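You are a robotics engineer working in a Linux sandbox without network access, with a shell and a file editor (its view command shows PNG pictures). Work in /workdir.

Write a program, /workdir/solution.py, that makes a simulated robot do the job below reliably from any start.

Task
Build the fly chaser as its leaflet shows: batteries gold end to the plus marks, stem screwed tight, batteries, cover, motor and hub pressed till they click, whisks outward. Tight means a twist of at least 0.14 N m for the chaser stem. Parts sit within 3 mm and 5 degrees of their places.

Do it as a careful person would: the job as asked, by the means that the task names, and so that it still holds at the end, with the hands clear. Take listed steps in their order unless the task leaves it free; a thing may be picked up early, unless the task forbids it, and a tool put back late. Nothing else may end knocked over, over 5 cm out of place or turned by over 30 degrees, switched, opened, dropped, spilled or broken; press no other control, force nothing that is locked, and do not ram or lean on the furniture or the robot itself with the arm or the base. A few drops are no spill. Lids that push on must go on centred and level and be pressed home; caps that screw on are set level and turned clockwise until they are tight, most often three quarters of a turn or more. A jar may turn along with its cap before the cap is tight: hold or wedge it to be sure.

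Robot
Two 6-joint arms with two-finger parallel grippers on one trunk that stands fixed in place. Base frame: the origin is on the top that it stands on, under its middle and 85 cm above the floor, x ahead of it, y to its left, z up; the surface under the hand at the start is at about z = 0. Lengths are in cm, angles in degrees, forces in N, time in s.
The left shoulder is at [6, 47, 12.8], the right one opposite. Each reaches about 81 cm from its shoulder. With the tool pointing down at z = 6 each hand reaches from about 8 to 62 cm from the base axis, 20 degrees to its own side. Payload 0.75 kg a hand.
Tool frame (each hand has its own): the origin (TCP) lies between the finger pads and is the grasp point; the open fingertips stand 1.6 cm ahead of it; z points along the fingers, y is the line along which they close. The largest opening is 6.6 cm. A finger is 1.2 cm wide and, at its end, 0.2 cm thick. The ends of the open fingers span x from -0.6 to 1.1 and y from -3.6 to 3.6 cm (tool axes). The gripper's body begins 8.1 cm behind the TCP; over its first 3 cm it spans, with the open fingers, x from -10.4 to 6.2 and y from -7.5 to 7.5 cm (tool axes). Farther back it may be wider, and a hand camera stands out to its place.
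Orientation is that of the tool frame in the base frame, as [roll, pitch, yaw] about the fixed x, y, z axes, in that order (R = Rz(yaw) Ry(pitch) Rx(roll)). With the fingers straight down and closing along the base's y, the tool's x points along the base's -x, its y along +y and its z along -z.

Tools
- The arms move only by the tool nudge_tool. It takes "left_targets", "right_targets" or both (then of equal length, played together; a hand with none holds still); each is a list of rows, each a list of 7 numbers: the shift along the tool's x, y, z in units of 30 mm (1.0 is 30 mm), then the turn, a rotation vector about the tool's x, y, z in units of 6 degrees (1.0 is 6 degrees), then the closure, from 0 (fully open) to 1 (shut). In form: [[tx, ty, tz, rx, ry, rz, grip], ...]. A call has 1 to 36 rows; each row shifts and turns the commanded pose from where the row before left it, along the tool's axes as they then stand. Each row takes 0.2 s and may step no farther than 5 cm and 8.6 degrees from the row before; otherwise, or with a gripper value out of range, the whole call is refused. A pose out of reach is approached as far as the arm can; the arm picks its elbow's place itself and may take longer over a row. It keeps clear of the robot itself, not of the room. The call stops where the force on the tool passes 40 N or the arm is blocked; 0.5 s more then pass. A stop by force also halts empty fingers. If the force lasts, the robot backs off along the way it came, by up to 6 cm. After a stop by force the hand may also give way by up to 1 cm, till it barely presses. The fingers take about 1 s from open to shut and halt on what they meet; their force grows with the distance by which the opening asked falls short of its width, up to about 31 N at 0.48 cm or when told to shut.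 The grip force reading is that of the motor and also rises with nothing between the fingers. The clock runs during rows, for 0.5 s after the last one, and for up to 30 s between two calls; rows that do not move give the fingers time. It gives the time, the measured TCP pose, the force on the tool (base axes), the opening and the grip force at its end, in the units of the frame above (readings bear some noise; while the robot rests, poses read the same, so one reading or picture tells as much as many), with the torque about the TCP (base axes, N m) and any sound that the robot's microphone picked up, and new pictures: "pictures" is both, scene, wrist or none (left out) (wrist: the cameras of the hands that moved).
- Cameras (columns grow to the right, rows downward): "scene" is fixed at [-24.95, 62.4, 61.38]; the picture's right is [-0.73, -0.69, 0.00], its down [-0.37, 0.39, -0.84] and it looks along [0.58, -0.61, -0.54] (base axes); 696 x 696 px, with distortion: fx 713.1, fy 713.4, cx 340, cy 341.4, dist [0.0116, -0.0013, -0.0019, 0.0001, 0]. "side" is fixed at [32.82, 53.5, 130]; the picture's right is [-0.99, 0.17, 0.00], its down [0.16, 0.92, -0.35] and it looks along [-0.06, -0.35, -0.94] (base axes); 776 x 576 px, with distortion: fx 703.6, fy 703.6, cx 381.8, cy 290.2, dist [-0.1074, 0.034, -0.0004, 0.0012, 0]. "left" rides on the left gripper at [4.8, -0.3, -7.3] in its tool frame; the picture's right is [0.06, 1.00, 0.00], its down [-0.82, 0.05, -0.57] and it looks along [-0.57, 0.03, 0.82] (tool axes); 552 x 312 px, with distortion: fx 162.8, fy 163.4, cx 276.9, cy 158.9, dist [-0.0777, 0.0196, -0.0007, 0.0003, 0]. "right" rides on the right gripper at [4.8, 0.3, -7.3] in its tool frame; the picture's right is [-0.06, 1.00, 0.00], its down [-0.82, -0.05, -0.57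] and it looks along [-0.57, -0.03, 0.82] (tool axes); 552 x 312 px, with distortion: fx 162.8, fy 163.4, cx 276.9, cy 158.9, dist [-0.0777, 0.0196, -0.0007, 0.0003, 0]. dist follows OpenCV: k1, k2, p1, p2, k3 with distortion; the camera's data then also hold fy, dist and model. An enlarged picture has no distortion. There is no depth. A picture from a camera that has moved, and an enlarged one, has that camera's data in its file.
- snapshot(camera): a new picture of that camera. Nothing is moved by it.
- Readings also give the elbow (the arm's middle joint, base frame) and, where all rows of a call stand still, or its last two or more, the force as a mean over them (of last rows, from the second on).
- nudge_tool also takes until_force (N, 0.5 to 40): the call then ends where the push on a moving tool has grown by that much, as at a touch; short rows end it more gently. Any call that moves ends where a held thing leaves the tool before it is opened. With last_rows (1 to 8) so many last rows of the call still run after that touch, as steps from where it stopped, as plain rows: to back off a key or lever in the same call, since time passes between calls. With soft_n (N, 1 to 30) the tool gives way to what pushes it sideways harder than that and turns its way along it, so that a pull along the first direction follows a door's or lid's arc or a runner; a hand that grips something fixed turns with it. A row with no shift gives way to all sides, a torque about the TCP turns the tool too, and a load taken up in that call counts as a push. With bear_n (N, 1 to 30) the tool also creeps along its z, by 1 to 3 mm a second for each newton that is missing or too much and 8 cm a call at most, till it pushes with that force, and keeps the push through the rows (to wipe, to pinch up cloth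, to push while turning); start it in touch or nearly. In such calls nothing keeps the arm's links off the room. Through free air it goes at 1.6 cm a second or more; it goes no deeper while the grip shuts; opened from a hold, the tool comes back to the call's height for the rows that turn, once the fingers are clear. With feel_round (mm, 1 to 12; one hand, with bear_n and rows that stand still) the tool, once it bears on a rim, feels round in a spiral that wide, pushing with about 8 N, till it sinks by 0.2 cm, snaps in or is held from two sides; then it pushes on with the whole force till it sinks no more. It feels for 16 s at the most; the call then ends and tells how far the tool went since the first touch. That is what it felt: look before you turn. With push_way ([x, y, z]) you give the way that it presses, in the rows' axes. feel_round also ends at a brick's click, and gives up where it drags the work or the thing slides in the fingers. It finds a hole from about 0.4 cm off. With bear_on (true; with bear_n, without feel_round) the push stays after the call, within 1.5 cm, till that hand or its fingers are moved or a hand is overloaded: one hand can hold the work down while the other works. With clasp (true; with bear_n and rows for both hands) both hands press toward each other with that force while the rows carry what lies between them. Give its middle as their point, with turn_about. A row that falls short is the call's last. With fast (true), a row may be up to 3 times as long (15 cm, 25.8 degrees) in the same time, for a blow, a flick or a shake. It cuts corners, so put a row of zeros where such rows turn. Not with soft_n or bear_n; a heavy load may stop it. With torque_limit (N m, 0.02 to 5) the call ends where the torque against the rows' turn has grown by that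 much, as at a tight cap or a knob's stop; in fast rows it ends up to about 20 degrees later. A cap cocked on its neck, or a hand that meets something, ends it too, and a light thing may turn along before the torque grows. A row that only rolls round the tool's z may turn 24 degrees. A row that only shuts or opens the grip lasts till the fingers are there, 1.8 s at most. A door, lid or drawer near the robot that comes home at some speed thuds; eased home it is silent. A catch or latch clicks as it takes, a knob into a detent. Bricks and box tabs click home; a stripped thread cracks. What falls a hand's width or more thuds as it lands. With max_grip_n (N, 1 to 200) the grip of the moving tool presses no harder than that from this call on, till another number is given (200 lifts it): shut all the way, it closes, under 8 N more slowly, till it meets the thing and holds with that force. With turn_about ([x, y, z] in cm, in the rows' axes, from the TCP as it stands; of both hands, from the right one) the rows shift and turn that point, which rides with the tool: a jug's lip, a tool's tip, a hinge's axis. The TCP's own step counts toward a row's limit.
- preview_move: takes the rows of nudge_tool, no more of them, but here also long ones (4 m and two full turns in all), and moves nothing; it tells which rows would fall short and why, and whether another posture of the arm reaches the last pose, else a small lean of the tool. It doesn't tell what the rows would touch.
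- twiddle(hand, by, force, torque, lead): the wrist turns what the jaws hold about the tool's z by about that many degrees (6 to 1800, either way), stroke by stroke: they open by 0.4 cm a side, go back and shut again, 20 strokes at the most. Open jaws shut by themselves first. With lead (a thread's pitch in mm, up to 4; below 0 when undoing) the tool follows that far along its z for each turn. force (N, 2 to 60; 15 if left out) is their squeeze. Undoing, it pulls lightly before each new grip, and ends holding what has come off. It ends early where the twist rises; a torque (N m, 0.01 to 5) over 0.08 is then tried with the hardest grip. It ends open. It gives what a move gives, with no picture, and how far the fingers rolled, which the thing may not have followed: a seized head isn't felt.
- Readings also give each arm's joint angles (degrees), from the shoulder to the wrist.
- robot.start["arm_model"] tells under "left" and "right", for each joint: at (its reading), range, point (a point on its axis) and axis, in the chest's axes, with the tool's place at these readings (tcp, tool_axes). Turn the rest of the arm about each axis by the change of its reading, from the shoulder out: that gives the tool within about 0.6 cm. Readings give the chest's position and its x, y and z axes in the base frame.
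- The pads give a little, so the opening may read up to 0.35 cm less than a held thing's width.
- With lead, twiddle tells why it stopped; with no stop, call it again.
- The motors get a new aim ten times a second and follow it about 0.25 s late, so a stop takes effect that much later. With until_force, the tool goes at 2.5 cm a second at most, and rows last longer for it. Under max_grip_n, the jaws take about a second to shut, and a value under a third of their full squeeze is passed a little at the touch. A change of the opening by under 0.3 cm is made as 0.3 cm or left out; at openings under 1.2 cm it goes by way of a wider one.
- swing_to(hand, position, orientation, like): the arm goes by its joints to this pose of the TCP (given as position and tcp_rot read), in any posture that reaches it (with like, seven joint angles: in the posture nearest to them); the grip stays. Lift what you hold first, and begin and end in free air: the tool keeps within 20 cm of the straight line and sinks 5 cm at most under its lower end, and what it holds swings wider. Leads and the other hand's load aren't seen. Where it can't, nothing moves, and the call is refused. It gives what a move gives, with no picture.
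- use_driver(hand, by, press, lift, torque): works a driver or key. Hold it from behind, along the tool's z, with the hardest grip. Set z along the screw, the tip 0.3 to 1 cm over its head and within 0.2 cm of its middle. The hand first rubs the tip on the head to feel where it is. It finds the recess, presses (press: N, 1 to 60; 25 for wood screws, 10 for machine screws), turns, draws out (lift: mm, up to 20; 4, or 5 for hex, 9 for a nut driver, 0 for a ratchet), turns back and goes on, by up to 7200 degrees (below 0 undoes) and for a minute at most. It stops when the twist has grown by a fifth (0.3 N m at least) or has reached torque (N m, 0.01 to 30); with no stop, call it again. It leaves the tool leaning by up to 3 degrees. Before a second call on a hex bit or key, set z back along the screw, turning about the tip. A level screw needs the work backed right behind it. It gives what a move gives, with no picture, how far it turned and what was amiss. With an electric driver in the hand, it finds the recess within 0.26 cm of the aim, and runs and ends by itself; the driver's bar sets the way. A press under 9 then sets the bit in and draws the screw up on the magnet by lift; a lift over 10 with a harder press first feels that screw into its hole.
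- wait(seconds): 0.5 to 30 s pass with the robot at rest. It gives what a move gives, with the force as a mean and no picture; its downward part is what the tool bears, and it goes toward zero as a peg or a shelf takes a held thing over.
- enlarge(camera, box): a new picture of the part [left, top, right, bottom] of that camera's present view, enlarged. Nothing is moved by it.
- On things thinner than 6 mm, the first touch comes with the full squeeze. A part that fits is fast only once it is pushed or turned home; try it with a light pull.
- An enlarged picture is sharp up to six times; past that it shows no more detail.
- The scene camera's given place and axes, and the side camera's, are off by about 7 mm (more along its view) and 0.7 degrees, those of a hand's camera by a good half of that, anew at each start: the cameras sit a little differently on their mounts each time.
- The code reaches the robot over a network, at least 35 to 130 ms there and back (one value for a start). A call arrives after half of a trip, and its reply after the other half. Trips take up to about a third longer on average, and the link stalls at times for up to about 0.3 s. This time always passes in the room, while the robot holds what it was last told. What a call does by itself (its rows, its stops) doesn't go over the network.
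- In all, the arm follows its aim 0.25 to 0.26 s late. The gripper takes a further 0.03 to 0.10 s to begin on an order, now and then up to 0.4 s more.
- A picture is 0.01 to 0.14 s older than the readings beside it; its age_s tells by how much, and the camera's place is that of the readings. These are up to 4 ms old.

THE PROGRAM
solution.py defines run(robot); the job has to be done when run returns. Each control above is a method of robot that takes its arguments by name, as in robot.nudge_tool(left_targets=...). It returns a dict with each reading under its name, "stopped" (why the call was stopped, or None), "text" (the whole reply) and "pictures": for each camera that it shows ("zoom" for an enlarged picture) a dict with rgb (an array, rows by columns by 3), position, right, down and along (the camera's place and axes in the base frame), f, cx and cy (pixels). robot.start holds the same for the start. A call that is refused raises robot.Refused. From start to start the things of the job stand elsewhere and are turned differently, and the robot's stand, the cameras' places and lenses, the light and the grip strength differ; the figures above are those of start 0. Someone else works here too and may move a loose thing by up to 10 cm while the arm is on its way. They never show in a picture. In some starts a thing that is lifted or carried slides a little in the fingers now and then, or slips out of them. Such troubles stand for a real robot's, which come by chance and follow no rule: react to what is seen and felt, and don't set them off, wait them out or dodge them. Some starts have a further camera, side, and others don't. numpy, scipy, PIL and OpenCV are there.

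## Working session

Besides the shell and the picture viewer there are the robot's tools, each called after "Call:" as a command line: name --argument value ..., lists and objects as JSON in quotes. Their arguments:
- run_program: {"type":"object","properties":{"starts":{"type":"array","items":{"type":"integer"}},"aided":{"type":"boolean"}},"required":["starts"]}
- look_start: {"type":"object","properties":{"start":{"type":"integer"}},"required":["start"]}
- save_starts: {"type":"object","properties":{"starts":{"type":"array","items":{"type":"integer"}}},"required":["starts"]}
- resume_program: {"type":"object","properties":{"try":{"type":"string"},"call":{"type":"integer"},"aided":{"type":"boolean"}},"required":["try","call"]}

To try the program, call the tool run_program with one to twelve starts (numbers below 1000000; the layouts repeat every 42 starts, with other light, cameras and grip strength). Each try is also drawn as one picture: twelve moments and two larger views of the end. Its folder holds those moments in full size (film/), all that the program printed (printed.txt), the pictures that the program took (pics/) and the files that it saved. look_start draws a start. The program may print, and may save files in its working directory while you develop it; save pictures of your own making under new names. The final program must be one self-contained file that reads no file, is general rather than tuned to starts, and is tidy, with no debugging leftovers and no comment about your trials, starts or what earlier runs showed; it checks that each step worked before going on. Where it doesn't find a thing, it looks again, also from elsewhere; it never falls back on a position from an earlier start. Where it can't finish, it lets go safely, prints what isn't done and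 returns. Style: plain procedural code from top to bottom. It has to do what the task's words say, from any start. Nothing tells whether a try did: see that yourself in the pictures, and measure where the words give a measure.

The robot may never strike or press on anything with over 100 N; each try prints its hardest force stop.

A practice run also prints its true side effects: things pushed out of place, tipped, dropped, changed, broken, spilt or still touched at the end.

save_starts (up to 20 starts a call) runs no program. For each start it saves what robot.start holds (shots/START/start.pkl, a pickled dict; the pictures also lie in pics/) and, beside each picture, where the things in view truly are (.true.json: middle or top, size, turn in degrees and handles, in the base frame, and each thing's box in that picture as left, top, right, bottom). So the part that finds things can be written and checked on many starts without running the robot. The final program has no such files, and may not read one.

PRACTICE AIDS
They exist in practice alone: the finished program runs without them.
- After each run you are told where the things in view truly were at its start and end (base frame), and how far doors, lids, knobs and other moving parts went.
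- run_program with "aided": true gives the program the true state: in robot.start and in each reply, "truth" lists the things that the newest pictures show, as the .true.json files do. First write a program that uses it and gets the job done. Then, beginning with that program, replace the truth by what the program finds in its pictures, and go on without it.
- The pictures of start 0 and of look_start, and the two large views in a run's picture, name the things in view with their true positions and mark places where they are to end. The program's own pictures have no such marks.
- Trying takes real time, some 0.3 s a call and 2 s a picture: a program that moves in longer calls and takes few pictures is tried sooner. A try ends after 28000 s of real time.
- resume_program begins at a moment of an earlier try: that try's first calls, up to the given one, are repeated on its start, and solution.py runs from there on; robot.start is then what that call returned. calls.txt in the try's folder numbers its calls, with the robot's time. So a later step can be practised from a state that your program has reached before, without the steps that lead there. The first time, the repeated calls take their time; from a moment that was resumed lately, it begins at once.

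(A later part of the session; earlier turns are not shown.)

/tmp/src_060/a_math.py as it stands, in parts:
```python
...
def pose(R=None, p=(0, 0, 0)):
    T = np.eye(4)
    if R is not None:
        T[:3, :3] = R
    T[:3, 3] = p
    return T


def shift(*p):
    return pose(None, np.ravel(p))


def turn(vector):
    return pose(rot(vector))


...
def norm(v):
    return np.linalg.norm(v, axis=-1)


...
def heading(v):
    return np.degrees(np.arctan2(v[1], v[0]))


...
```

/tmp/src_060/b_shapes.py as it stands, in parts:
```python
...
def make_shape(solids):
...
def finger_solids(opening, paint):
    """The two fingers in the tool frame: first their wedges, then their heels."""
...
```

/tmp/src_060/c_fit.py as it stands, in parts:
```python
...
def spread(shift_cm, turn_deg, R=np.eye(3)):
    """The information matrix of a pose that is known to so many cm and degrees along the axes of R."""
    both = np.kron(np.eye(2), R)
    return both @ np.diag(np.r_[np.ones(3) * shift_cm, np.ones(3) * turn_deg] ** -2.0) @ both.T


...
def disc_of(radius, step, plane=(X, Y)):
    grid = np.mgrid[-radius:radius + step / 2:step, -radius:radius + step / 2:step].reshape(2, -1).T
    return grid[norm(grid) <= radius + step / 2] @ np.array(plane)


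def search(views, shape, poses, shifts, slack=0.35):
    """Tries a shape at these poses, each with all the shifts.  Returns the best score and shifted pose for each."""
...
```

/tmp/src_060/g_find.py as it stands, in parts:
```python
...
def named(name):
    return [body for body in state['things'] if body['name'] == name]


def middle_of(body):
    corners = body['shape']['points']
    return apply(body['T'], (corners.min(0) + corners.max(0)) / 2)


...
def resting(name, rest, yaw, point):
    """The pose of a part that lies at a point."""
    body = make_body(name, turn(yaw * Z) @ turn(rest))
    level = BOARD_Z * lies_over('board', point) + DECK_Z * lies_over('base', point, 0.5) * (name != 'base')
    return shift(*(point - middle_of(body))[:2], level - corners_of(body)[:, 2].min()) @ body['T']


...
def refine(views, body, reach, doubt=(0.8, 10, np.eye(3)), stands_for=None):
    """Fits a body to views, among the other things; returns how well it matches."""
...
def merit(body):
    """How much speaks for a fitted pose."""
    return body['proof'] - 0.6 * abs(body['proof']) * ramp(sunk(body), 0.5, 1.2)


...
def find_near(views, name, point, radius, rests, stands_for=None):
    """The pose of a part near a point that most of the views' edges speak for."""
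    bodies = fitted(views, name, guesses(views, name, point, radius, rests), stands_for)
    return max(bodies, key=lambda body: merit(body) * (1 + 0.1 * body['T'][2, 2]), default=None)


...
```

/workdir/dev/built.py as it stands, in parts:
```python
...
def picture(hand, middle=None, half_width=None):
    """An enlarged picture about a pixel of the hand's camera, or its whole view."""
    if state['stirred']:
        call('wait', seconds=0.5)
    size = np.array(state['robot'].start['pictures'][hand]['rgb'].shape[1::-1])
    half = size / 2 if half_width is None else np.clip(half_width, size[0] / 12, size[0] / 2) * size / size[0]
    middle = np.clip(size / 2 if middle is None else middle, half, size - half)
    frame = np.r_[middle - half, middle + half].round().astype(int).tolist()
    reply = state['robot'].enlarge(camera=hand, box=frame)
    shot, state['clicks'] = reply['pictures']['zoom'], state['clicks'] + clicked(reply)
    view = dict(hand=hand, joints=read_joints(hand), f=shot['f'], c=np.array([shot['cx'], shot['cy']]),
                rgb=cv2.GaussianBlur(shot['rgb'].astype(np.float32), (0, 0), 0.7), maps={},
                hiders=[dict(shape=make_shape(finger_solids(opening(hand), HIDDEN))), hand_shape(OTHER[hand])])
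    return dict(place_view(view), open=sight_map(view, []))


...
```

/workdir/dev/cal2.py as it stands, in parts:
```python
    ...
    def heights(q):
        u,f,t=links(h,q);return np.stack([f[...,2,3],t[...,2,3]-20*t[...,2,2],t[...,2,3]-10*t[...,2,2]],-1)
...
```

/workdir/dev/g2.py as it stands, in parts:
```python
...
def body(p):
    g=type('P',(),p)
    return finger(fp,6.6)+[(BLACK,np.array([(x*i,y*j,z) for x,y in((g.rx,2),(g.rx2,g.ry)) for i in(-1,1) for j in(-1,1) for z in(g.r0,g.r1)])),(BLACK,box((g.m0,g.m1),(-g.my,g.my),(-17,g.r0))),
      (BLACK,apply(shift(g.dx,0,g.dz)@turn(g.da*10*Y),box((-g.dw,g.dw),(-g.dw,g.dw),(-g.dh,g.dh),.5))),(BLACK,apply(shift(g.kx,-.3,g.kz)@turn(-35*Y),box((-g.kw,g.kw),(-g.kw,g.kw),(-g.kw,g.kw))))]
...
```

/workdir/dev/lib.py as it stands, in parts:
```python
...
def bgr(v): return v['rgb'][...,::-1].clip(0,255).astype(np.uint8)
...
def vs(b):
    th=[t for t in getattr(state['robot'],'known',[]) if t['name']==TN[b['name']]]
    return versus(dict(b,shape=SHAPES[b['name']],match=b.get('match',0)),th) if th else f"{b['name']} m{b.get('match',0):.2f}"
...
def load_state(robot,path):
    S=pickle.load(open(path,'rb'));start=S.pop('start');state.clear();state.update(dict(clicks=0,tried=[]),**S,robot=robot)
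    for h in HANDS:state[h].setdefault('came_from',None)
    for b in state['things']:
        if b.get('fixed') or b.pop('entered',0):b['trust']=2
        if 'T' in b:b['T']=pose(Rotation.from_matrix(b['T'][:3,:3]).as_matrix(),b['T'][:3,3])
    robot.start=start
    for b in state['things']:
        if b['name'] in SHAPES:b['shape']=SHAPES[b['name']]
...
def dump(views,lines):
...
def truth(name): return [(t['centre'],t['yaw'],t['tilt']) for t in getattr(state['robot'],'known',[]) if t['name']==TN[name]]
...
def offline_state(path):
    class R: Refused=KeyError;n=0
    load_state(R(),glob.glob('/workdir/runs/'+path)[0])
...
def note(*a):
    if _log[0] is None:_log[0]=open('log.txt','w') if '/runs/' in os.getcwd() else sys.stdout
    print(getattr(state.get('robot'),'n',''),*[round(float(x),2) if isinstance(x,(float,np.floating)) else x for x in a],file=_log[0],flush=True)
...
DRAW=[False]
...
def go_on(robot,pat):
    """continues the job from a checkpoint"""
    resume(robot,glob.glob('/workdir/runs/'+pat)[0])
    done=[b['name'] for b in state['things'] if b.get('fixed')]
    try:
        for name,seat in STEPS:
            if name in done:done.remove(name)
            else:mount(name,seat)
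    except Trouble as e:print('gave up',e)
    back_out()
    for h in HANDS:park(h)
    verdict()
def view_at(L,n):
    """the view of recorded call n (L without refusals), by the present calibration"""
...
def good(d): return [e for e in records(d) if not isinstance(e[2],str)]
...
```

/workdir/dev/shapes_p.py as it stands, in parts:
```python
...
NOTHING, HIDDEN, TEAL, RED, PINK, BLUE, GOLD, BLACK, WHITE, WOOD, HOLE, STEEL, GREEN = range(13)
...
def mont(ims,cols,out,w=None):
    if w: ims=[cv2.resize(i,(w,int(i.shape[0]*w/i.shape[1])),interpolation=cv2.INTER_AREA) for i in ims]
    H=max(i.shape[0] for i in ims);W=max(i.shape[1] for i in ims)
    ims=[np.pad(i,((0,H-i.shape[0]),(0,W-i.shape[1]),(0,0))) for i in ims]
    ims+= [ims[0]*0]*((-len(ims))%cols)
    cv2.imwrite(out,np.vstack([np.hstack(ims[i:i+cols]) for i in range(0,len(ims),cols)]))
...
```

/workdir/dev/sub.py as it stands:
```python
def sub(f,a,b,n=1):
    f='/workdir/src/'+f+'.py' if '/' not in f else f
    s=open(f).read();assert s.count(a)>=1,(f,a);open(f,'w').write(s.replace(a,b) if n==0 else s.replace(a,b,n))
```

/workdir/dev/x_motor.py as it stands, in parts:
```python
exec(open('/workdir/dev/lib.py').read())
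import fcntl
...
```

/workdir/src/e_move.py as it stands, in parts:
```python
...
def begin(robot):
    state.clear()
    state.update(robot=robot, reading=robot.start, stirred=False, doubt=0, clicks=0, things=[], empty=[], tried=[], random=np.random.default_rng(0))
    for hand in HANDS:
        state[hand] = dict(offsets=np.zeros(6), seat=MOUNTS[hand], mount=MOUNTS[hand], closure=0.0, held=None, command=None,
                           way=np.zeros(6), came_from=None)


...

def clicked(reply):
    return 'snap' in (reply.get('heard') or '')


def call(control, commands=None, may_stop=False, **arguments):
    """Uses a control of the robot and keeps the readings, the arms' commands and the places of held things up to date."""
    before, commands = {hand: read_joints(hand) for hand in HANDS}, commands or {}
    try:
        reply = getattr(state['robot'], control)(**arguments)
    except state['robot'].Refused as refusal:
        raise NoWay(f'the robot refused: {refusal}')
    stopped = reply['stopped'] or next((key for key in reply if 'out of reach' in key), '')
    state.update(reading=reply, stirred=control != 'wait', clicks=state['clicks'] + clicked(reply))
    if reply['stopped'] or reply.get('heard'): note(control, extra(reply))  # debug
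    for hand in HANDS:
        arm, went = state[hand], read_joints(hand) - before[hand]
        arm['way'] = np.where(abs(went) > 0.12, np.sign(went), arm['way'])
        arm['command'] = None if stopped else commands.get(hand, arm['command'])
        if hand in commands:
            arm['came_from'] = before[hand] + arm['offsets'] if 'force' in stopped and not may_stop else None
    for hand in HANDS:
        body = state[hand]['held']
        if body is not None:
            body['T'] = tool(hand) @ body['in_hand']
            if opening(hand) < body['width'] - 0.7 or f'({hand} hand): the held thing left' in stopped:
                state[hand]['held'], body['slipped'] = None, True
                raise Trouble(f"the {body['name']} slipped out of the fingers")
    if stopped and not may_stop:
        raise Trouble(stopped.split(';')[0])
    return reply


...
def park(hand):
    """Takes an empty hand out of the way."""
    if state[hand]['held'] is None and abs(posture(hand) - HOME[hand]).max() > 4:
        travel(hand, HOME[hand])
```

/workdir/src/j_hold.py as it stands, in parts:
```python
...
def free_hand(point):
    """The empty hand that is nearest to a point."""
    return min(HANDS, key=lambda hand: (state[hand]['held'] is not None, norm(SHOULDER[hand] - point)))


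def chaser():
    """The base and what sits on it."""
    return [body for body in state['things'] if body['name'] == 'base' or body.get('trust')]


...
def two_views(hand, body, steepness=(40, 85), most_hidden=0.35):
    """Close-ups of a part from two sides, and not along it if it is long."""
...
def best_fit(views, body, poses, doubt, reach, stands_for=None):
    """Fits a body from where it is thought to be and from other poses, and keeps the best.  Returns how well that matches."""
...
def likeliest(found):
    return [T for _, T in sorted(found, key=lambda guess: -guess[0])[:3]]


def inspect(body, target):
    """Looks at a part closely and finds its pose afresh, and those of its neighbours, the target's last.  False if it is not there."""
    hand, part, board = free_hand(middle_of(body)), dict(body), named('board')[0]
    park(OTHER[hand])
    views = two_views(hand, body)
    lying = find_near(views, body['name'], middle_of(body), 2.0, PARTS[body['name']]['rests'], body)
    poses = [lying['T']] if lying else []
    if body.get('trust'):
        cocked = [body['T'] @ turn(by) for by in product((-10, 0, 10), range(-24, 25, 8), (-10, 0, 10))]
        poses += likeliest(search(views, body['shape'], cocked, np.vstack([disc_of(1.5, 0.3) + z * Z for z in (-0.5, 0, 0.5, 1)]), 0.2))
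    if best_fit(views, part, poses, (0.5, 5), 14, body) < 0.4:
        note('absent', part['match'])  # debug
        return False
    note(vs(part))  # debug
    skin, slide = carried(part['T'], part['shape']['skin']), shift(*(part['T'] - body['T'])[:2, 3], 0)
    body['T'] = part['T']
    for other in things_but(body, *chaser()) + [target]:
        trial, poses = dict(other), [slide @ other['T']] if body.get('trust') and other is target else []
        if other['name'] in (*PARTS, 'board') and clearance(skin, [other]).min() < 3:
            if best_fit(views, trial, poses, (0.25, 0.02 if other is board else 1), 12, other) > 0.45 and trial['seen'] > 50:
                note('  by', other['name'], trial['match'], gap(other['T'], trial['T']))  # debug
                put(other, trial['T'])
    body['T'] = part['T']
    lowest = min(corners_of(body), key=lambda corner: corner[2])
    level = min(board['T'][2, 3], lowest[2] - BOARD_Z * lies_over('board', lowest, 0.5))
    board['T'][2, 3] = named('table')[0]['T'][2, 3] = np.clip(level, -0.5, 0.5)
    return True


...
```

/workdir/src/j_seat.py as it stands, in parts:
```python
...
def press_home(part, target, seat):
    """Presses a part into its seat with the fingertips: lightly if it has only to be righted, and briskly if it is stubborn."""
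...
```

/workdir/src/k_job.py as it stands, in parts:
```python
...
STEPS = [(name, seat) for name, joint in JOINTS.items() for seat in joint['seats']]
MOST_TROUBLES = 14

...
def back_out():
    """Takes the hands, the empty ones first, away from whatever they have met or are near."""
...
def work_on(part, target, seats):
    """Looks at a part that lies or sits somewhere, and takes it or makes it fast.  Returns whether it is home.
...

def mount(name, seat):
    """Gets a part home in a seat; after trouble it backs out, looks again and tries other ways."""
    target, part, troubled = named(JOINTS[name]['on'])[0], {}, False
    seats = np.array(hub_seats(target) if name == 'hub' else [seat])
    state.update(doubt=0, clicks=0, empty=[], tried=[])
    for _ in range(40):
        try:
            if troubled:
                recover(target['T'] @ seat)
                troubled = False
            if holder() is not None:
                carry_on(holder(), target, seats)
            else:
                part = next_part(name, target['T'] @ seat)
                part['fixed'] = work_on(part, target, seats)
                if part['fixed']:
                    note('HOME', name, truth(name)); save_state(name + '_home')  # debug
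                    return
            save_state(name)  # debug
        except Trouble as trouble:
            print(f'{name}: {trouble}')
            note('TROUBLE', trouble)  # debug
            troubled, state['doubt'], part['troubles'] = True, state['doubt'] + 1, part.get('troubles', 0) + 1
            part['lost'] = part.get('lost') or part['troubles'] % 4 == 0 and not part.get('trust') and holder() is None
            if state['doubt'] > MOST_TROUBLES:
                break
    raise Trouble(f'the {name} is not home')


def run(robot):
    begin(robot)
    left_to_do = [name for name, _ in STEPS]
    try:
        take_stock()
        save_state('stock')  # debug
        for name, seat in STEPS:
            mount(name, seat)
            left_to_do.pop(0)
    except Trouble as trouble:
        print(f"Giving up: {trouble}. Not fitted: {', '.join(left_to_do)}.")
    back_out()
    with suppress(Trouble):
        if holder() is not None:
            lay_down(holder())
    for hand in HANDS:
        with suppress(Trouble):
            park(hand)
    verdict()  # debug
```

```bash
cd /workdir && cp -r src /tmp/src_061 && cat > /tmp/e.py <<'E'
exec(open('/workdir/dev/sub.py').read())
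sub('e_move',"doubt=0, clicks=0, things=[], empty=[], tried=[], random=np.random.default_rng(0))","doubt=0, clicks=0, latched=0, things=[], empty=[], tried=[],\n                 random=np.random.default_rng(0))")
sub('e_move','''def clicked(reply):
    return 'snap' in (reply.get('heard') or '')
''','''def listen(reply):
    """Counts the push fits that snap home, less those that pop out again: for the part in work, and for all."""
    heard = reply.get('heard') or ''
    change = heard.count('snap') - heard.count('pop')
    state.update(clicks=max(state['clicks'] + change, 0), latched=state['latched'] + change)
    return reply
''')
sub('e_move',"reply = getattr(state['robot'], control)(**arguments)","reply = listen(getattr(state['robot'], control)(**arguments))")
sub('e_move',", clicks=state['clicks'] + clicked(reply))",")")
sub('f_look','''    reply = state['robot'].enlarge(camera=hand, box=frame)
    shot, state['clicks'] = reply['pictures']['zoom'], state['clicks'] + clicked(reply)
''','''    shot = listen(state['robot'].enlarge(camera=hand, box=frame))['pictures']['zoom']
''')
sub('k_job','''def run(robot):''','''def press_popped():
    """If fewer parts are latched than should be, presses those that can be got at, the last one first, till the missing click comes."""
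    fitted_parts = [part for part in chaser() if part['name'] in CLICKING]
    for part in sorted(fitted_parts, key=lambda part: -part['T'][2, 3]):
        target, part['tries'], state['clicks'] = named(JOINTS[part['name']]['on'])[0], 0, 0
        try:
            if state['latched'] < len(fitted_parts) and inspect(part, target):
                press_home(part, target, part['seat'])
        except Trouble as trouble:
            print(f"{part['name']}: {trouble}")
            back_out()
    if state['latched'] < len(fitted_parts):
        print('A part was pressed hard, but its click was not heard.')
    state['latched'] = len(fitted_parts)


def run(robot):''')
sub('k_job',"            mount(name, seat)\n","            mount(name, seat)\n            press_popped()\n")
sub('k_job',"MOST_TROUBLES = 14","CLICKING = ('battery', 'cover', 'motor', 'hub')\nMOST_TROUBLES = 14")
sub('k_job',"                part['fixed'] = work_on(part, target, seats)","                part.update(fixed=work_on(part, target, seats), seat=seats[0])")
sub('/workdir/dev/lib.py',"state.update(dict(clicks=0,tried=[]),**S,robot=robot)","state.update(dict(clicks=0,tried=[],latched=S.get('clicks',0)*(not path.endswith('home.pkl'))+sum(b['name'] in CLICKING for b in S['things'] if b.get('fixed'))),**S,robot=robot)")
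sub('/workdir/dev/lib.py',"else:mount(name,seat)","else:mount(name,seat);press_popped()")
E
python3 /tmp/e.py; cat > /tmp/c.py <<'E'
exec(open('/workdir/dev/lib.py').read())
offline_state('061_start23/ck_0394*');L=good('/workdir/runs/061_start23')
V=[view_at(L,k) for k in range(455,930) if L[k][0]=='enlarge' and (k<464 or 494<k<501 or 550<k<560 or 732<k<741 or 921<k<930)]
print(len(V))
mont([bgr(v) for v in V],4,'/tmp/m.jpg',480)
E
python3 /tmp/c.py
```

```text
10
```

View /tmp/m.jpg

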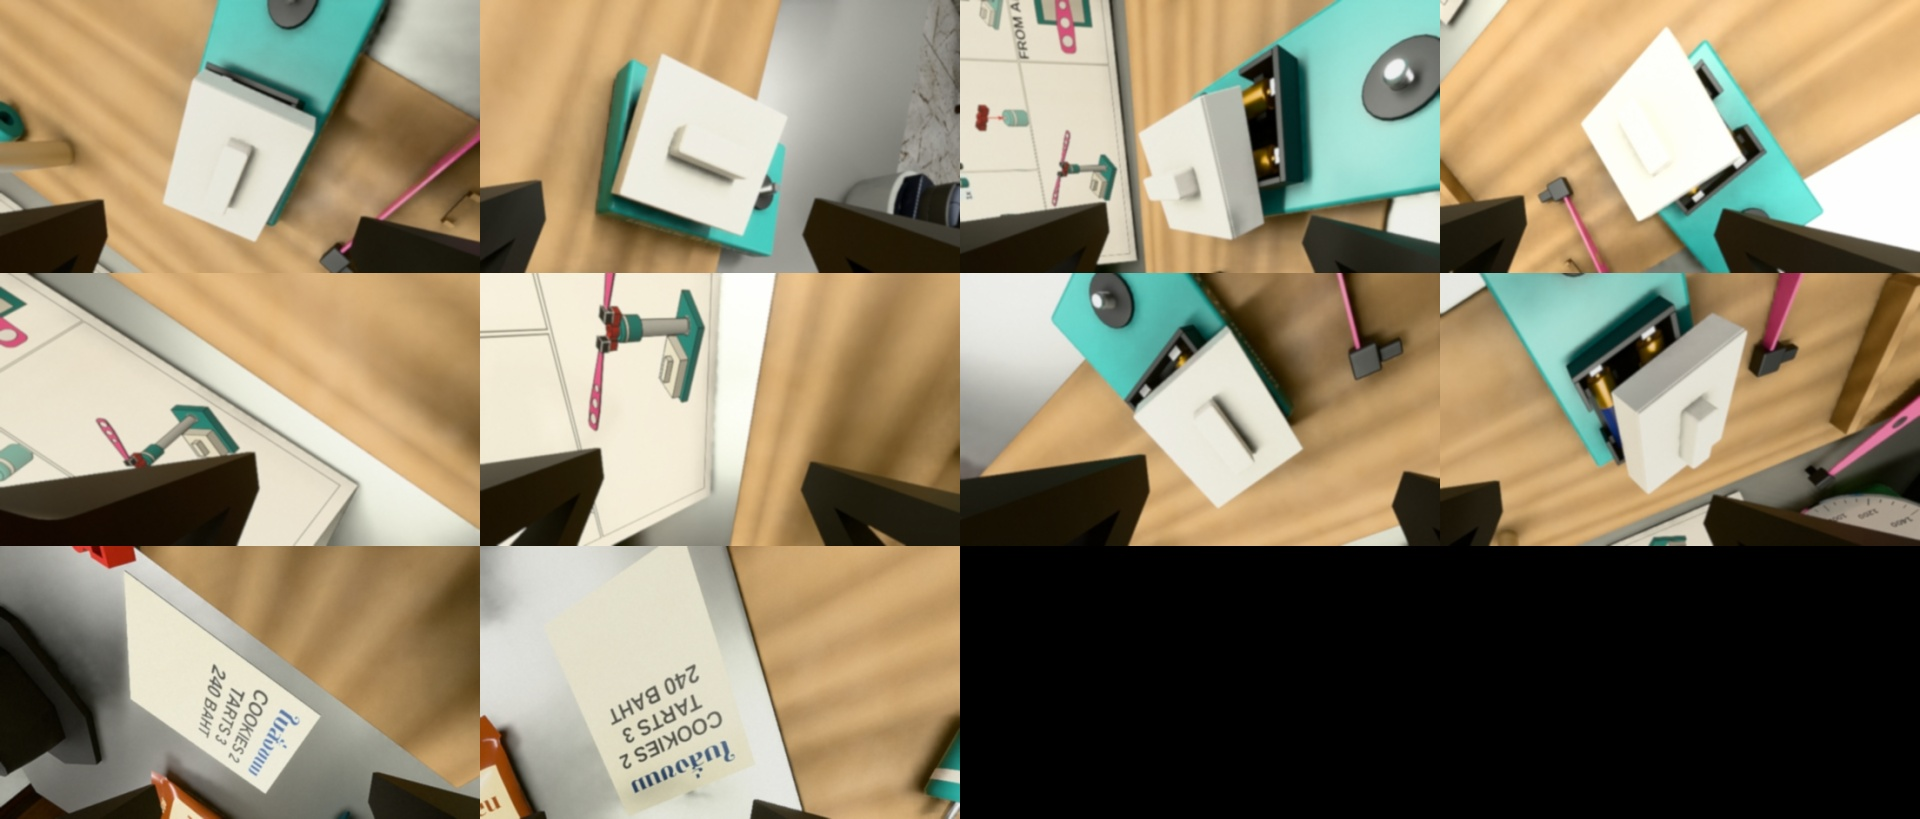

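```bash
cd /workdir && cat > /tmp/m.py <<'E'
import glob,re,numpy as np,collections
D=collections.defaultdict(list)
for f in sorted(glob.glob('/workdir/runs/0[56]*/log.txt')):
    if int(f.split('/')[3][:3])<55:continue
    for l in open(f):
        m=re.match(r'(\d+) (\w+) +m([\d.]+) d\[(.*?)\] yaw (\S+) tilt (\d+)/(\d+)',l)
        if m:
            d=np.linalg.norm([float(x) for x in m[4].split()]);D[m[2]].append((float(m[3]),round(d,1),int(m[6]),int(m[7]),f.split('/')[3],m[1]))
for n,v in D.items():
    v.sort();print(n,len(v),np.percentile([x[0] for x in v],[5,25,50,90]))
    for x in v[:14 if n=='cover' else 7]:print('    ',x)
E
python3 /tmp/m.py
```

```text
motor 108 [0.59  0.65  0.7   0.793]
     (0.52, np.float64(0.5), 87, 90, '060_start15', '615')
     (0.56, np.float64(0.1), 2, 2, '059_start6', '634')
     (0.56, np.float64(0.3), 1, 1, '061_start25', '601')
     (0.58, np.float64(0.3), 7, 5, '061_start29', '659')
     (0.58, np.float64(0.6), 0, 2, '059_start10', '594')
     (0.59, np.float64(0.5), 1, 2, '061_start22', '634')
     (0.59, np.float64(0.5), 4, 4, '058_start8', '556')
battery 153 [0.542 0.63  0.69  0.81 ]
     (0.46, np.float64(0.8), 1, 11, '061_start23', '109')
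     (0.47, np.float64(0.4), 1, 9, '061_start23', '362')
     (0.49, np.float64(0.6), 9, 11, '062_start14', '259')
     (0.49, np.float64(1.0), 1, 125, '060_start18', '327')
     (0.5, np.float64(0.5), 0, 27, '061_start22', '184')
     (0.51, np.float64(0.6), 11, 134, '061_start20', '250')
     (0.51, np.float64(0.7), 20, 135, '058_start9', '262')
cover 76 [0.4675 0.64   0.7    0.76  ]
     (0.42, np.float64(17.6), 176, 22, '061_start23', '559')
     (0.42, np.float64(38.8), 167, 22, '061_start23', '929')
     (0.44, np.float64(1.2), 162, 21, '061_start23', '463')
     (0.46, np.float64(1.5), 159, 22, '061_start23', '1029')
     (0.47, np.float64(1.6), 161, 22, '061_start23', '740')
     (0.5, np.float64(1.8), 159, 23, '061_start23', '849')
     (0.51, np.float64(1.5), 162, 19, '061_start23', '1063')
     (0.52, np.float64(1.5), 157, 23, '061_start23', '775')
     (0.53, np.float64(1.0), 1, 0, '060_start18', '334')
     (0.55, np.float64(0.3), 1, 0, '059_start11', '583')
     (0.56, np.float64(0.5), 0, 0, '059_start7', '331')
     (0.57, np.float64(1.6), 160, 23, '061_start23', '813')
     (0.59, np.float64(0.3), 1, 0, '060_start1', '263')
     (0.61, np.float64(0.4), 0, 0, '058_start4', '305')
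stem 90 [0.5   0.55  0.57  0.611]
     (0.47, np.float64(0.5), 0, 0, '061_start25', '362')
     (0.49, np.float64(0.4), 0, 0, '059_start7', '414')
     (0.49, np.float64(0.4), 1, 2, '061_start20', '559')
     (0.5, np.float64(0.1), 1, 0, '059_start6', '436')
     (0.5, np.float64(0.3), 0, 0, '059_start3', '348')
     (0.5, np.float64(0.6), 0, 0, '059_start5', '363')
     (0.5, np.float64(0.7), 0, 0, '060_start19', '653')
hub 91 [0.675 0.74  0.79  0.87 ]
     (0.6, np.float64(0.5), 1, 0, '060_start14', '817')
     (0.62, np.float64(0.6), 2, 2, '058_start24', '867')
     (0.63, np.float64(0.4), 0, 0, '061_start21', '727')
     (0.64, np.float64(0.6), 1, 1, '058_start24', '901')
     (0.67, np.float64(0.4), 2, 2, '061_start22', '755')
     (0.68, np.float64(0.4), 0, 0, '059_start3', '638')
     (0.68, np.float64(0.4), 0, 0, '061_start21', '797')
whisk 148 [0.5735 0.7    0.77   0.86  ]
     (0.48, np.float64(0.3), 3, 3, '059_start11', '1389')
     (0.49, np.float64(0.5), 2, 0, '059_start11', '1244')
     (0.51, np.float64(0.1), 2, 2, '058_start28', '972')
     (0.51, np.float64(0.3), 3, 4, '060_start1', '957')
     (0.55, np.float64(0.5), 90, 90, '061_start21', '1065')
     (0.56, np.float64(0.2), 5, 5, '059_start6', '2215')
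     (0.56, np.float64(0.6), 1, 0, '058_start24', '980')
```

```bash
cd /workdir && cat > /tmp/e.py <<'E'
exec(open('/workdir/dev/sub.py').read())
sub('j_hold','''def inspect(body, target):
    """Looks at a part closely and finds its pose afresh, and those of its neighbours, the target's last.  False if it is not there."""
    hand, part, board = free_hand(middle_of(body)), dict(body), named('board')[0]
    park(OTHER[hand])
    views = two_views(hand, body)
    lying = find_near(views, body['name'], middle_of(body), 2.0, PARTS[body['name']]['rests'], body)
    poses = [lying['T']] if lying else []
    if body.get('trust'):
        cocked = [body['T'] @ turn(by) for by in product((-10, 0, 10), range(-24, 25, 8), (-10, 0, 10))]
        poses += likeliest(search(views, body['shape'], cocked, np.vstack([disc_of(1.5, 0.3) + z * Z for z in (-0.5, 0, 0.5, 1)]), 0.2))
    if best_fit(views, part, poses, (0.5, 5), 14, body) < 0.4:
        note('absent', part['match'])  # debug
        return False
''','''def askew(views, shape, poses, heights):
    """The likeliest of these poses, each of which may lie a little aside and at these heights."""
    return likeliest(search(views, shape, poses, np.vstack([disc_of(1.5, 0.3) + z * Z for z in heights]), 0.2))


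def fit_lying(views, body):
    """A copy of a part that is fitted to close-ups, or None if it does not show.

    It may lie level, be cocked in its seat or be propped up on something.  A cover that is not upright has to match
    better, as any white card looks much like one."""
    name, part = body['name'], dict(body)
    lying = find_near(views, name, middle_of(body), 2.0, PARTS[name]['rests'], body)
    poses = [lying['T']] if lying else []
    if body.get('trust'):
        cocked = [body['T'] @ turn(by) for by in product((-10, 0, 10), range(-24, 25, 8), (-10, 0, 10))]
        poses += askew(views, body['shape'], cocked, (-0.5, 0, 0.5, 1))
    if best_fit(views, part, poses, (0.5, 5), 14, body) < 0.65 and not body.get('trust'):
        middle, poses = shift(middle_of(part)), []
        for flip in [UPRIGHT] + [UPSIDE_DOWN] * (name == 'cover'):
            level = pose(part['T'][:3, :3] @ rot(flip)) @ inv(part['T']) @ pose(part['T'][:3, :3])
            tipped = [middle @ turn(by) @ level @ inv(middle) @ part['T'] for by in product(*[range(-24, 25, 12)] * 2, [0])]
            poses += askew(views, body['shape'], tipped, np.arange(-2, 2.1, 0.5))
        best_fit(views, part, poses, (0.5, 5), 14, body)
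    note('lying', part['match'])  # debug
    return part if part['match'] > 0.4 + 0.15 * (name == 'cover' and part['T'][2, 2] < 0.5) else None


def inspect(body, target):
    """Looks at a part closely and finds its pose afresh, and those of its neighbours, the target's last.  False if it is not there."""
    hand, board = free_hand(middle_of(body)), named('board')[0]
    park(OTHER[hand])
    views = two_views(hand, body)
    part = fit_lying(views, body)
    if part is None:
        return False
''')
sub('j_hold','''        middle, poses = shift(middle_of(part)), []
        for flip in [UPRIGHT] + [UPSIDE_DOWN] * (name == 'cover'):
            level = pose(part['T'][:3, :3] @ rot(flip)) @ inv(part['T']) @ pose(part['T'][:3, :3])
            tipped = [middle @ turn(by) @ level @ inv(middle) @ part['T'] for by in product(*[range(-24, 25, 12)] * 2, [0])]
''','''        middle, poses = shift(middle_of(part)), []
        for flip in [0] + [180] * (name == 'cover'):
            centred = turn(flip * part['T'][:3, 0]) @ inv(middle) @ part['T']
            tipped = [middle @ turn(by) @ centred for by in product(*[range(-24, 25, 12)] * 2, [0])]
''')
E
python3 /tmp/e.py; cat > /tmp/c.py <<'E'
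exec(open('/workdir/dev/lib.py').read())
offline_state('061_start23/ck_0394*');L=good('/workdir/runs/061_start23')
state['left']['held']=None
c=named('cover')[0]
for n,p in ((463,(28,8,6)),(500,(28,8,6)),(559,(46,10,3)),(740,(29,8,6)),(775,(29,8,6)),(813,(29,8,6)),(849,(29,8,6)),(929,(30,-28,2)),(969,(30,-28,2)),(1029,(30,9,5))):
    ks=[k for k in range(n-12,n+1) if L[k][0]=='enlarge'][-2:]
    V=[view_at(L,k) for k in ks];state['robot'].known=L[ks[-1]][2]['truth']
    c['T']=resting('cover',UPSIDE_DOWN,named('base')[0]['T'][1,0]*0+heading(named('base')[0]['T'][:3,0]),np.array(p,float))
    t=time.time();part=fit_lying(V,c);print(n,part and vs(part),round(time.time()-t,1))
E
python3 /tmp/c.py
```

```text
0 lying 0.45
463 None 1.3
0 lying 0.49
500 None 1.2
0 lying 0.42
559 None 1.0
0 lying 0.47
740 None 1.2
0 lying 0.28
775 None 1.1
0 lying 0.56
813 cover    m0.56 d[-0.17 -0.3  -1.52] yaw -0 tilt 160/23 1.2
0 lying 0.38
849 None 1.2
0 lying 0.51
929 None 1.0
0 lying 0.43
969 None 0.9
0 lying 0.52
1029 None 1.2
```

```bash
cd /workdir && cat > /tmp/c.py <<'E'
exec(open('/workdir/dev/lib.py').read())
offline_state('061_start23/ck_0394*');L=good('/workdir/runs/061_start23')
state['left']['held']=None
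c=named('cover')[0]
_bf=best_fit
def best_fit(views, body, poses, doubt, reach, stands_for=None):
    trials = [dict(body, T=T) for T in [body['T'], *poses]]
    pre=[vs(t) for t in trials]
    for trial, step in product(trials, (reach, 7)):
        trial['match'] = refine(views, trial, step, doubt, stands_for)
    for p,t in zip(pre,trials):print('   ',p[14:],'->',vs(t),round(t['proof']),t['seen'])
    print()
    body.update(max(trials, key=lambda trial: merit(trial) + 0.08 * abs(trial['proof']) * (trial is trials[0])))
    return body['match']
for n,p in ((463,(28,8,6)),(740,(29,8,6)),(813,(29,8,6))):
    ks=[k for k in range(n-12,n+1) if L[k][0]=='enlarge'][-2:]
    V=[view_at(L,k) for k in ks];state['robot'].known=L[ks[-1]][2]['truth'];print(truth('cover'),truth('base'),named('base')[0]['T'])
    c['T']=resting('cover',UPSIDE_DOWN,named('base')[0]['T'][1,0]*0+heading(named('base')[0]['T'][:3,0]),np.array(p,float))
    t=time.time();part=fit_lying(V,c);print(n,part and vs(part),round(time.time()-t,1))
E
python3 /tmp/c.py
```

```text
[([28.8, 7.9, 6.6], 2.0, 21)] [([25.0, 6.2, 2.8], -172.0, 1)] [[-0.99  0.13  0.03 24.89]
 [-0.13 -0.99  0.    6.35]
 [ 0.03 -0.    1.    1.03]
 [ 0.    0.    0.    1.  ]]
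     d[-0.8   0.1  -1.68] yaw -174 tilt 180/21 -> cover    m0.40 d[-0.24 -0.18 -0.98] yaw -175 tilt 163/21 -46 210
     d[-0.28 -0.19 -1.14] yaw 5 tilt 163/21 -> cover    m0.43 d[-0.26 -0.36 -1.1 ] yaw 6 tilt 163/21 4 210

     d[-0.26 -0.36 -1.1 ] yaw 6 tilt 163/21 -> cover    m0.43 d[-0.26 -0.38 -1.09] yaw 6 tilt 162/21 9 210
     d[-0.26 -0.36 -1.1 ] yaw 6 tilt 163/21 -> cover    m0.43 d[-0.26 -0.38 -1.09] yaw 6 tilt 162/21 9 210
     d[-0.26 -0.36 -1.6 ] yaw 6 tilt 162/21 -> cover    m0.44 d[-0.21 -0.3  -1.41] yaw 2 tilt 160/21 23 212
     d[-0.26 -0.66 -1.1 ] yaw 6 tilt 151/21 -> cover    m0.45 d[-0.26 -0.38 -1.09] yaw 6 tilt 162/21 31 210
     d[-0.26  0.24  0.4 ] yaw 6 tilt 29/21 -> cover    m0.37 d[-0.43  0.28  0.35] yaw 6 tilt 18/21 -90 299
     d[-0.26  0.24  0.4 ] yaw 6 tilt 17/21 -> cover    m0.38 d[-0.43  0.27  0.36] yaw 6 tilt 18/21 -75 298
     d[ 0.34 -0.06 -0.1 ] yaw 5 tilt 29/21 -> cover    m0.39 d[0.04 0.21 0.04] yaw 1 tilt 21/21 -51 301

0 lying 0.45
463 None 1.2
[([29.7, 8.5, 6.4], -1.0, 22)] [([25.0, 6.1, 2.8], -172.0, 1)] [[-0.99  0.13  0.03 24.89]
 [-0.13 -0.99  0.    6.35]
 [ 0.03 -0.    1.    1.03]
 [ 0.    0.    0.    1.  ]]
     d[-0.7  -0.5  -1.48] yaw -171 tilt 180/22 -> cover    m0.58 d[-0.63 -0.27 -1.21] yaw 179 tilt 158/22 220 222
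     d[-0.18 -0.22 -1.33] yaw 2 tilt 165/22 -> cover    m0.49 d[-0.23 -0.22 -1.56] yaw -0 tilt 162/22 98 225

     d[-0.63 -0.27 -1.21] yaw 179 tilt 158/22 -> cover    m0.47 d[-0.19 -0.21 -1.55] yaw 179 tilt 161/22 82 226
     d[-0.33 -0.27 -1.71] yaw 179 tilt 158/22 -> cover    m0.47 d[-0.2  -0.21 -1.55] yaw 179 tilt 161/22 82 226
     d[-0.33 -0.27 -1.71] yaw -178 tilt 166/22 -> cover    m0.47 d[-0.19 -0.21 -1.55] yaw 179 tilt 161/22 80 226
     d[-0.03 -0.27 -1.21] yaw 179 tilt 162/22 -> cover    m0.47 d[-0.22 -0.2  -1.56] yaw 179 tilt 162/22 80 226
     d[-0.03  0.33 -0.21] yaw 179 tilt 22/22 -> cover    m0.43 d[ 0.06  0.21 -0.07] yaw 179 tilt 19/22 22 276
     d[ 0.27  0.03 -0.21] yaw 177 tilt 33/22 -> cover    m0.43 d[ 0.06  0.21 -0.08] yaw 179 tilt 19/22 17 276
     d[ 0.27  0.03 -0.21] yaw -178 tilt 14/22 -> cover    m0.43 d[ 0.06  0.21 -0.07] yaw 179 tilt 19/22 21 276

0 lying 0.47
740 None 1.2
[([29.8, 8.3, 6.5], -4.0, 23)] [([25.0, 6.1, 2.8], -172.0, 1)] [[-0.99  0.13  0.03 24.89]
 [-0.13 -0.99  0.    6.35]
 [ 0.03 -0.    1.    1.03]
 [ 0.    0.    0.    1.  ]]
     d[-0.8  -0.3  -1.58] yaw -168 tilt 180/23 -> cover    m0.51 d[-0.4  -0.36 -1.36] yaw -179 tilt 159/23 129 214
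     d[-0.18 -0.28 -1.59] yaw -0 tilt 162/23 -> cover    m0.56 d[-0.17 -0.3  -1.52] yaw -0 tilt 160/23 160 216

     d[-0.17 -0.3  -1.52] yaw -0 tilt 160/23 -> cover    m0.56 d[-0.17 -0.3  -1.52] yaw -0 tilt 160/23 160 216
     d[-0.17 -0.3  -1.52] yaw -0 tilt 160/23 -> cover    m0.56 d[-0.17 -0.3  -1.52] yaw -0 tilt 160/23 160 216
     d[-0.17 -0.   -2.02] yaw 2 tilt 167/23 -> cover    m0.56 d[-0.17 -0.3  -1.52] yaw -0 tilt 160/23 164 216
     d[-0.17 -0.6  -1.52] yaw -3 tilt 150/23 -> cover    m0.56 d[-0.17 -0.3  -1.52] yaw -0 tilt 160/23 159 216
     d[ 0.13 -0.   -0.02] yaw -0 tilt 20/23 -> cover    m0.47 d[ 0.17  0.09 -0.08] yaw -0 tilt 19/23 89 288
     d[ 0.13 -0.   -0.02] yaw -3 tilt 30/23 -> cover    m0.46 d[ 0.16  0.11 -0.08] yaw -0 tilt 20/23 74 276
     d[ 0.13 -0.   -0.52] yaw 2 tilt 13/23 -> cover    m0.47 d[ 0.17  0.09 -0.08] yaw -0 tilt 19/23 89 288

0 lying 0.56
813 cover    m0.56 d[-0.17 -0.3  -1.52] yaw -0 tilt 160/23 1.2
```

```bash
cd /workdir && cat > /tmp/c.py <<'E'
exec(open('/workdir/dev/lib.py').read())
offline_state('061_start23/ck_0394*');L=good('/workdir/runs/061_start23')
state['left']['held']=None
c=named('cover')[0]
_bf=best_fit
os.chdir('/tmp');os.system('rm -f /tmp/fit0*')
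def best_fit(views, body, poses, doubt, reach, stands_for=None):
    m=_bf(views,body,poses,doubt,reach,stands_for)
    if len(poses)>3:
        t=dict(body,T=poses[-1])
        refine(views,t,14,doubt,stands_for);DRAW[0]=True;refine(views,t,7,doubt,stands_for);DRAW[0]=False
    return m
for n,p in ((463,(28,8,6)),(740,(29,8,6)),(813,(29,8,6))):
    ks=[k for k in range(n-12,n+1) if L[k][0]=='enlarge'][-2:]
    V=[view_at(L,k) for k in ks];state['robot'].known=L[ks[-1]][2]['truth'];print([ (v['hand'],v['joints']) for v in V])
    c['T']=resting('cover',UPSIDE_DOWN,named('base')[0]['T'][1,0]*0+heading(named('base')[0]['T'][:3,0]),np.array(p,float))
    t=time.time();part=fit_lying(V,c);print(n,part and vs(part),round(time.time()-t,1))
cv2.imwrite('/tmp/m.jpg',np.vstack([cv2.imread(f) for f in sorted(glob.glob('/tmp/fit0*'))]))
E
python3 /tmp/c.py; head -12 runs/061_start23/log.txt | cut -c1-400
```

```text
[('left', array([ 51.21,  -7.21, 108.68,  16.71,  55.79,  66.9 ])), ('left', array([ 27.49,  10.49, 102.62,  48.99,  71.02, 121.7 ]))]
0 lying 0.45
463 None 1.3
[('left', array([45.5 ,  4.9 , 92.58, 15.2 , 76.59,  4.5 ])), ('left', array([ 76.52,  22.07,  73.16, -21.2 ,  83.98,  51.3 ]))]
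0 lying 0.47
740 None 1.2
[('left', array([69.3 , 28.8 , 61.14, -9.6 , 92.44, 31.8 ])), ('left', array([45.1 , 25.47, 66.11, 16.8 , 96.02,  7.1 ]))]
0 lying 0.56
813 cover    m0.56 d[-0.17 -0.3  -1.52] yaw -0 tilt 160/23 1.2
3 mount left 0.6 [-0.73 -0.52 -0.23 -0.16  0.11  0.31]
7 mount right 0.93 [ 0.11  0.07  0.13  0.38 -0.17  0.14]
101 cal 37 [ 1.  3.  1.  3. 12.  1. 11.  8.  4.  8.  7.  4.  4.  2.  4.  2. 36.  5.  4.  2.  9. 12.  3.  9.  4.  5. 26.  7.  3.  4.  6.  7.  2.  5.  2.  2.  6.] [ 0.47  0.91 -0.51 -1.04 -0.76  1.65] [-0.45 -0.49 -0.21  1.41  0.68  2.97]
101 found whisk[43. 30.  2.]0.72 whisk[25. 20.  2.]0.61 battery[19. 25.  1.]0.64 battery[41. 18.  2.]0.67 motor[ 40. -17.   3.]0.60 hub[ 20. -25.   2.]0.77 cover[20. -9.  3.]0.63 stem[37. -9.  8.]0.57
109 battery  m0.46 d[ 0.66 -0.42 -0.25] yaw -0 tilt 1/11
109   by board 0.63 [-0.06  0.33  0.97 -0.01  0.    0.05]
109 misfit [-15.37  -8.03  -2.93] 151.87
109 plan left handover 58.72 [0.   0.2  1.38] [-0.02  0.01 -1.  ] 5.0 1.6 
115 hover 0.43 121 [-0.31  0.07  0.54 -1.16 -3.13 -0.83]
129 creep 167:17,15/0 162:4,8/0 161:1,11/2 154:-2,16/2 151:-11,0/3 144:-8,0/4 134:-8,2/4 124:3,5/4 107:4,6/4 94:0,11/5 75:3,6/6 60:2,8/6 27:1,-8/5 [ 0.   -0.04 -0.  ]
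130 shut 4.85 32.7
133 held 0.85 [ 0.05  0.12 -0.11 -0.81 -0.01  0.43]
```

View /tmp/m.jpg

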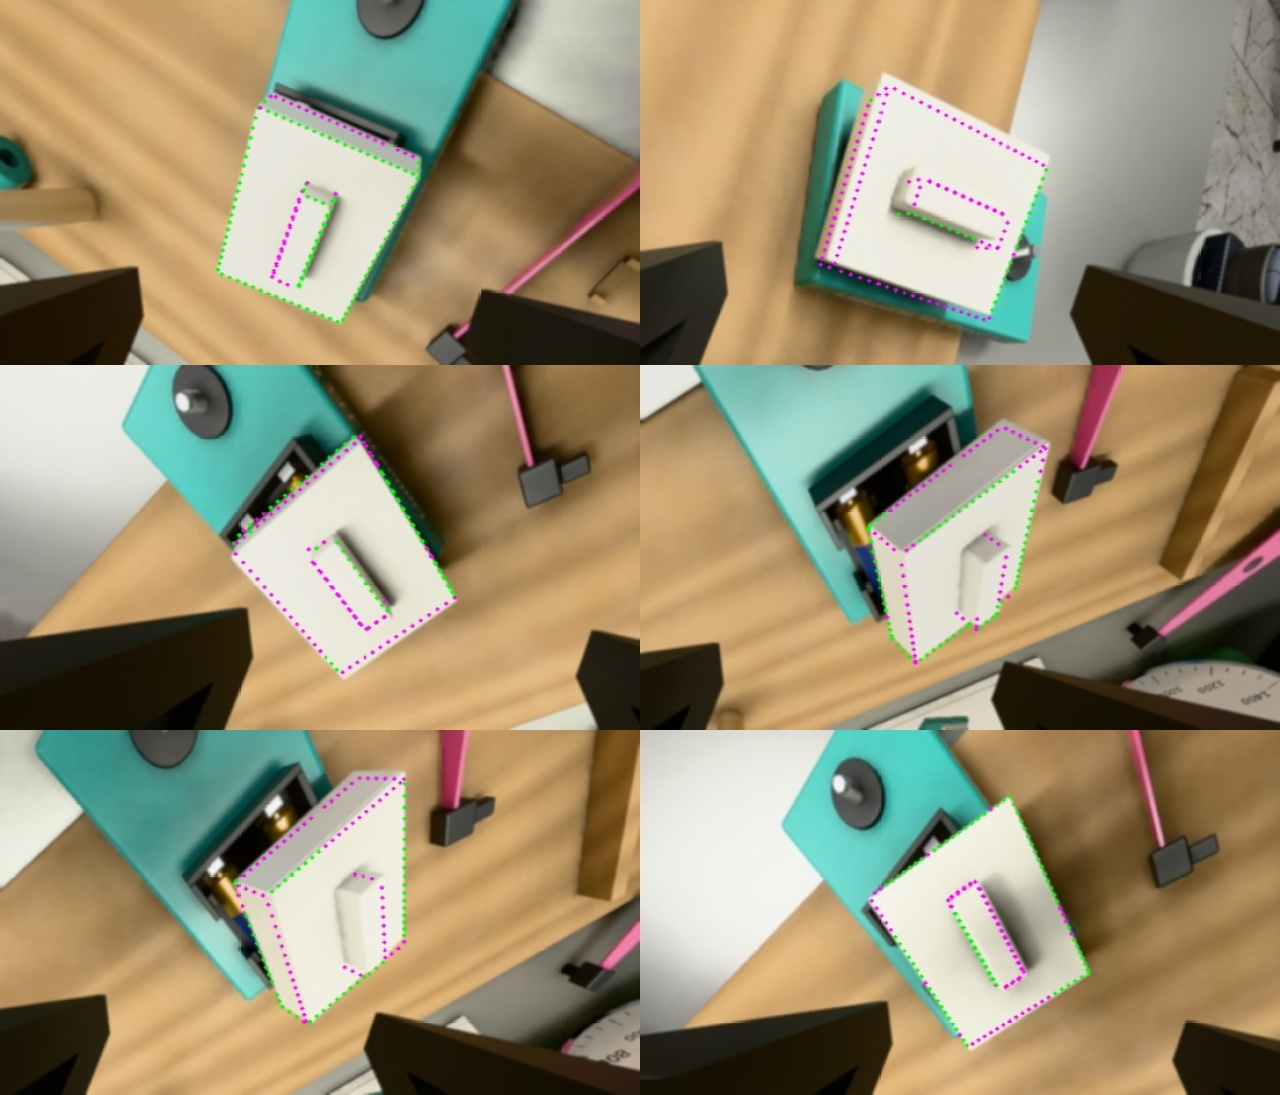

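```bash
cd /workdir && grep -H "mount " runs/0[56]*/log.txt | awk '{print $4, $0}' | sort -n | cut -c1-140 | head -24; grep -h "mount " runs/0[56]*/log.txt | wc -l; cat > /tmp/c.py <<'E'
exec(open('/workdir/dev/lib.py').read())
os.chdir('/tmp');os.system('rm -f /tmp/fit0*')
d='061_start23';offline_state(d+'/ck_*stock*');L=good('/workdir/runs/'+d)
hand='left';v=view_at(L,3)
fingers = dict(shape=make_shape(finger_solids(FULL_OPENING, BLACK)), T=np.eye(4), used=True)
rig = dict(T=MOUNTS[hand], info=spread(0.3, 0.4))
view = dict(v, rig=rig, T=rig['T'], hiders=[])
dump([view],fit([view],[fingers],8,[]))
for reach in (30, 8):
    l=fit([view], [fingers], reach, [rig])
dump([view],l);print(fingers['match'],gap(MOUNTS[hand],rig['T']))
cv2.imwrite('/tmp/m.jpg',np.hstack([cv2.imread(f) for f in sorted(glob.glob('/tmp/fit0*'))]))
E
python3 /tmp/c.py
```

```text
'stopped runs/058_start0/log.txt:591 nudge_tool {'stopped': 'stopped in row 32 (right hand): the torque grew by the amount asked; the comman
'stopped runs/058_start24/log.txt:566 nudge_tool {'stopped': 'stopped in row 32 (left hand): the torque grew by the amount asked; the comman
'stopped runs/058_start28/log.txt:614 nudge_tool {'stopped': 'stopped in row 32 (left hand): the torque grew by the amount asked; the comman
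'stopped runs/058_start35/log.txt:454 nudge_tool {'stopped': 'stopped in row 31 (left hand): the torque grew by the amount asked; the comman
'stopped runs/058_start4/log.txt:586 nudge_tool {'stopped': 'stopped in row 28 (left hand): the torque grew by the amount asked; the command
'stopped runs/058_start8/log.txt:462 nudge_tool {'stopped': 'stopped in row 32 (left hand): the torque grew by the amount asked; the command
'stopped runs/058_start9/log.txt:775 nudge_tool {'stopped': 'stopped in row 32 (left hand): the torque grew by the amount asked; the command
'stopped runs/059_start10/log.txt:492 nudge_tool {'stopped': 'stopped in row 32 (right hand): the torque grew by the amount asked; the comma
'stopped runs/059_start11/log.txt:726 nudge_tool {'stopped': 'stopped in row 31 (left hand): the torque grew by the amount asked; the comman
'stopped runs/059_start12/log.txt:610 nudge_tool {'stopped': 'stopped in row 33 (right hand): the torque grew by the amount asked; the comma
'stopped runs/059_start3/log.txt:482 nudge_tool {'stopped': 'stopped in row 33 (left hand): the torque grew by the amount asked; the command
'stopped runs/059_start5/log.txt:538 nudge_tool {'stopped': 'stopped in row 31 (left hand): the torque grew by the amount asked; the command
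'stopped runs/059_start5/log.txt:586 nudge_tool {'stopped': 'stopped in row 36 (left hand): the torque grew by the amount asked; the command
'stopped runs/059_start6/log.txt:500 nudge_tool {'stopped': 'stopped in row 33 (left hand): the torque grew by the amount asked; the command
'stopped runs/059_start7/log.txt:541 nudge_tool {'stopped': 'stopped in row 33 (right hand): the torque grew by the amount asked; the comman
'stopped runs/060_start1/log.txt:489 nudge_tool {'stopped': 'stopped in row 26 (left hand): the torque grew by the amount asked; the command
'stopped runs/060_start14/log.txt:662 nudge_tool {'stopped': 'stopped in row 29 (left hand): the torque grew by the amount asked; the comman
'stopped runs/060_start15/log.txt:586 nudge_tool {'stopped': 'stopped in row 33 (left hand): the torque grew by the amount asked; the comman
'stopped runs/060_start16/log.txt:583 nudge_tool {'stopped': 'stopped in row 33 (right hand): the torque grew by the amount asked; the comma
'stopped runs/060_start17/log.txt:521 nudge_tool {'stopped': 'stopped in row 31 (left hand): the torque grew by the amount asked; the comman
'stopped runs/060_start18/log.txt:563 nudge_tool {'stopped': 'stopped in row 33 (left hand): the torque grew by the amount asked; the comman
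'stopped runs/060_start19/log.txt:795 nudge_tool {'stopped': 'stopped in row 27 (left hand): the torque grew by the amount asked; the comman
'stopped runs/060_start6/log.txt:505 nudge_tool {'stopped': 'stopped in row 30 (left hand): the torque grew by the amount asked; the command
'stopped runs/061_start20/log.txt:538 nudge_tool {'stopped': 'stopped in row 31 (left hand): the torque grew by the amount asked; the comman
94
0.6042344813440361 [-0.73 -0.52 -0.23 -0.16  0.11  0.31]
```

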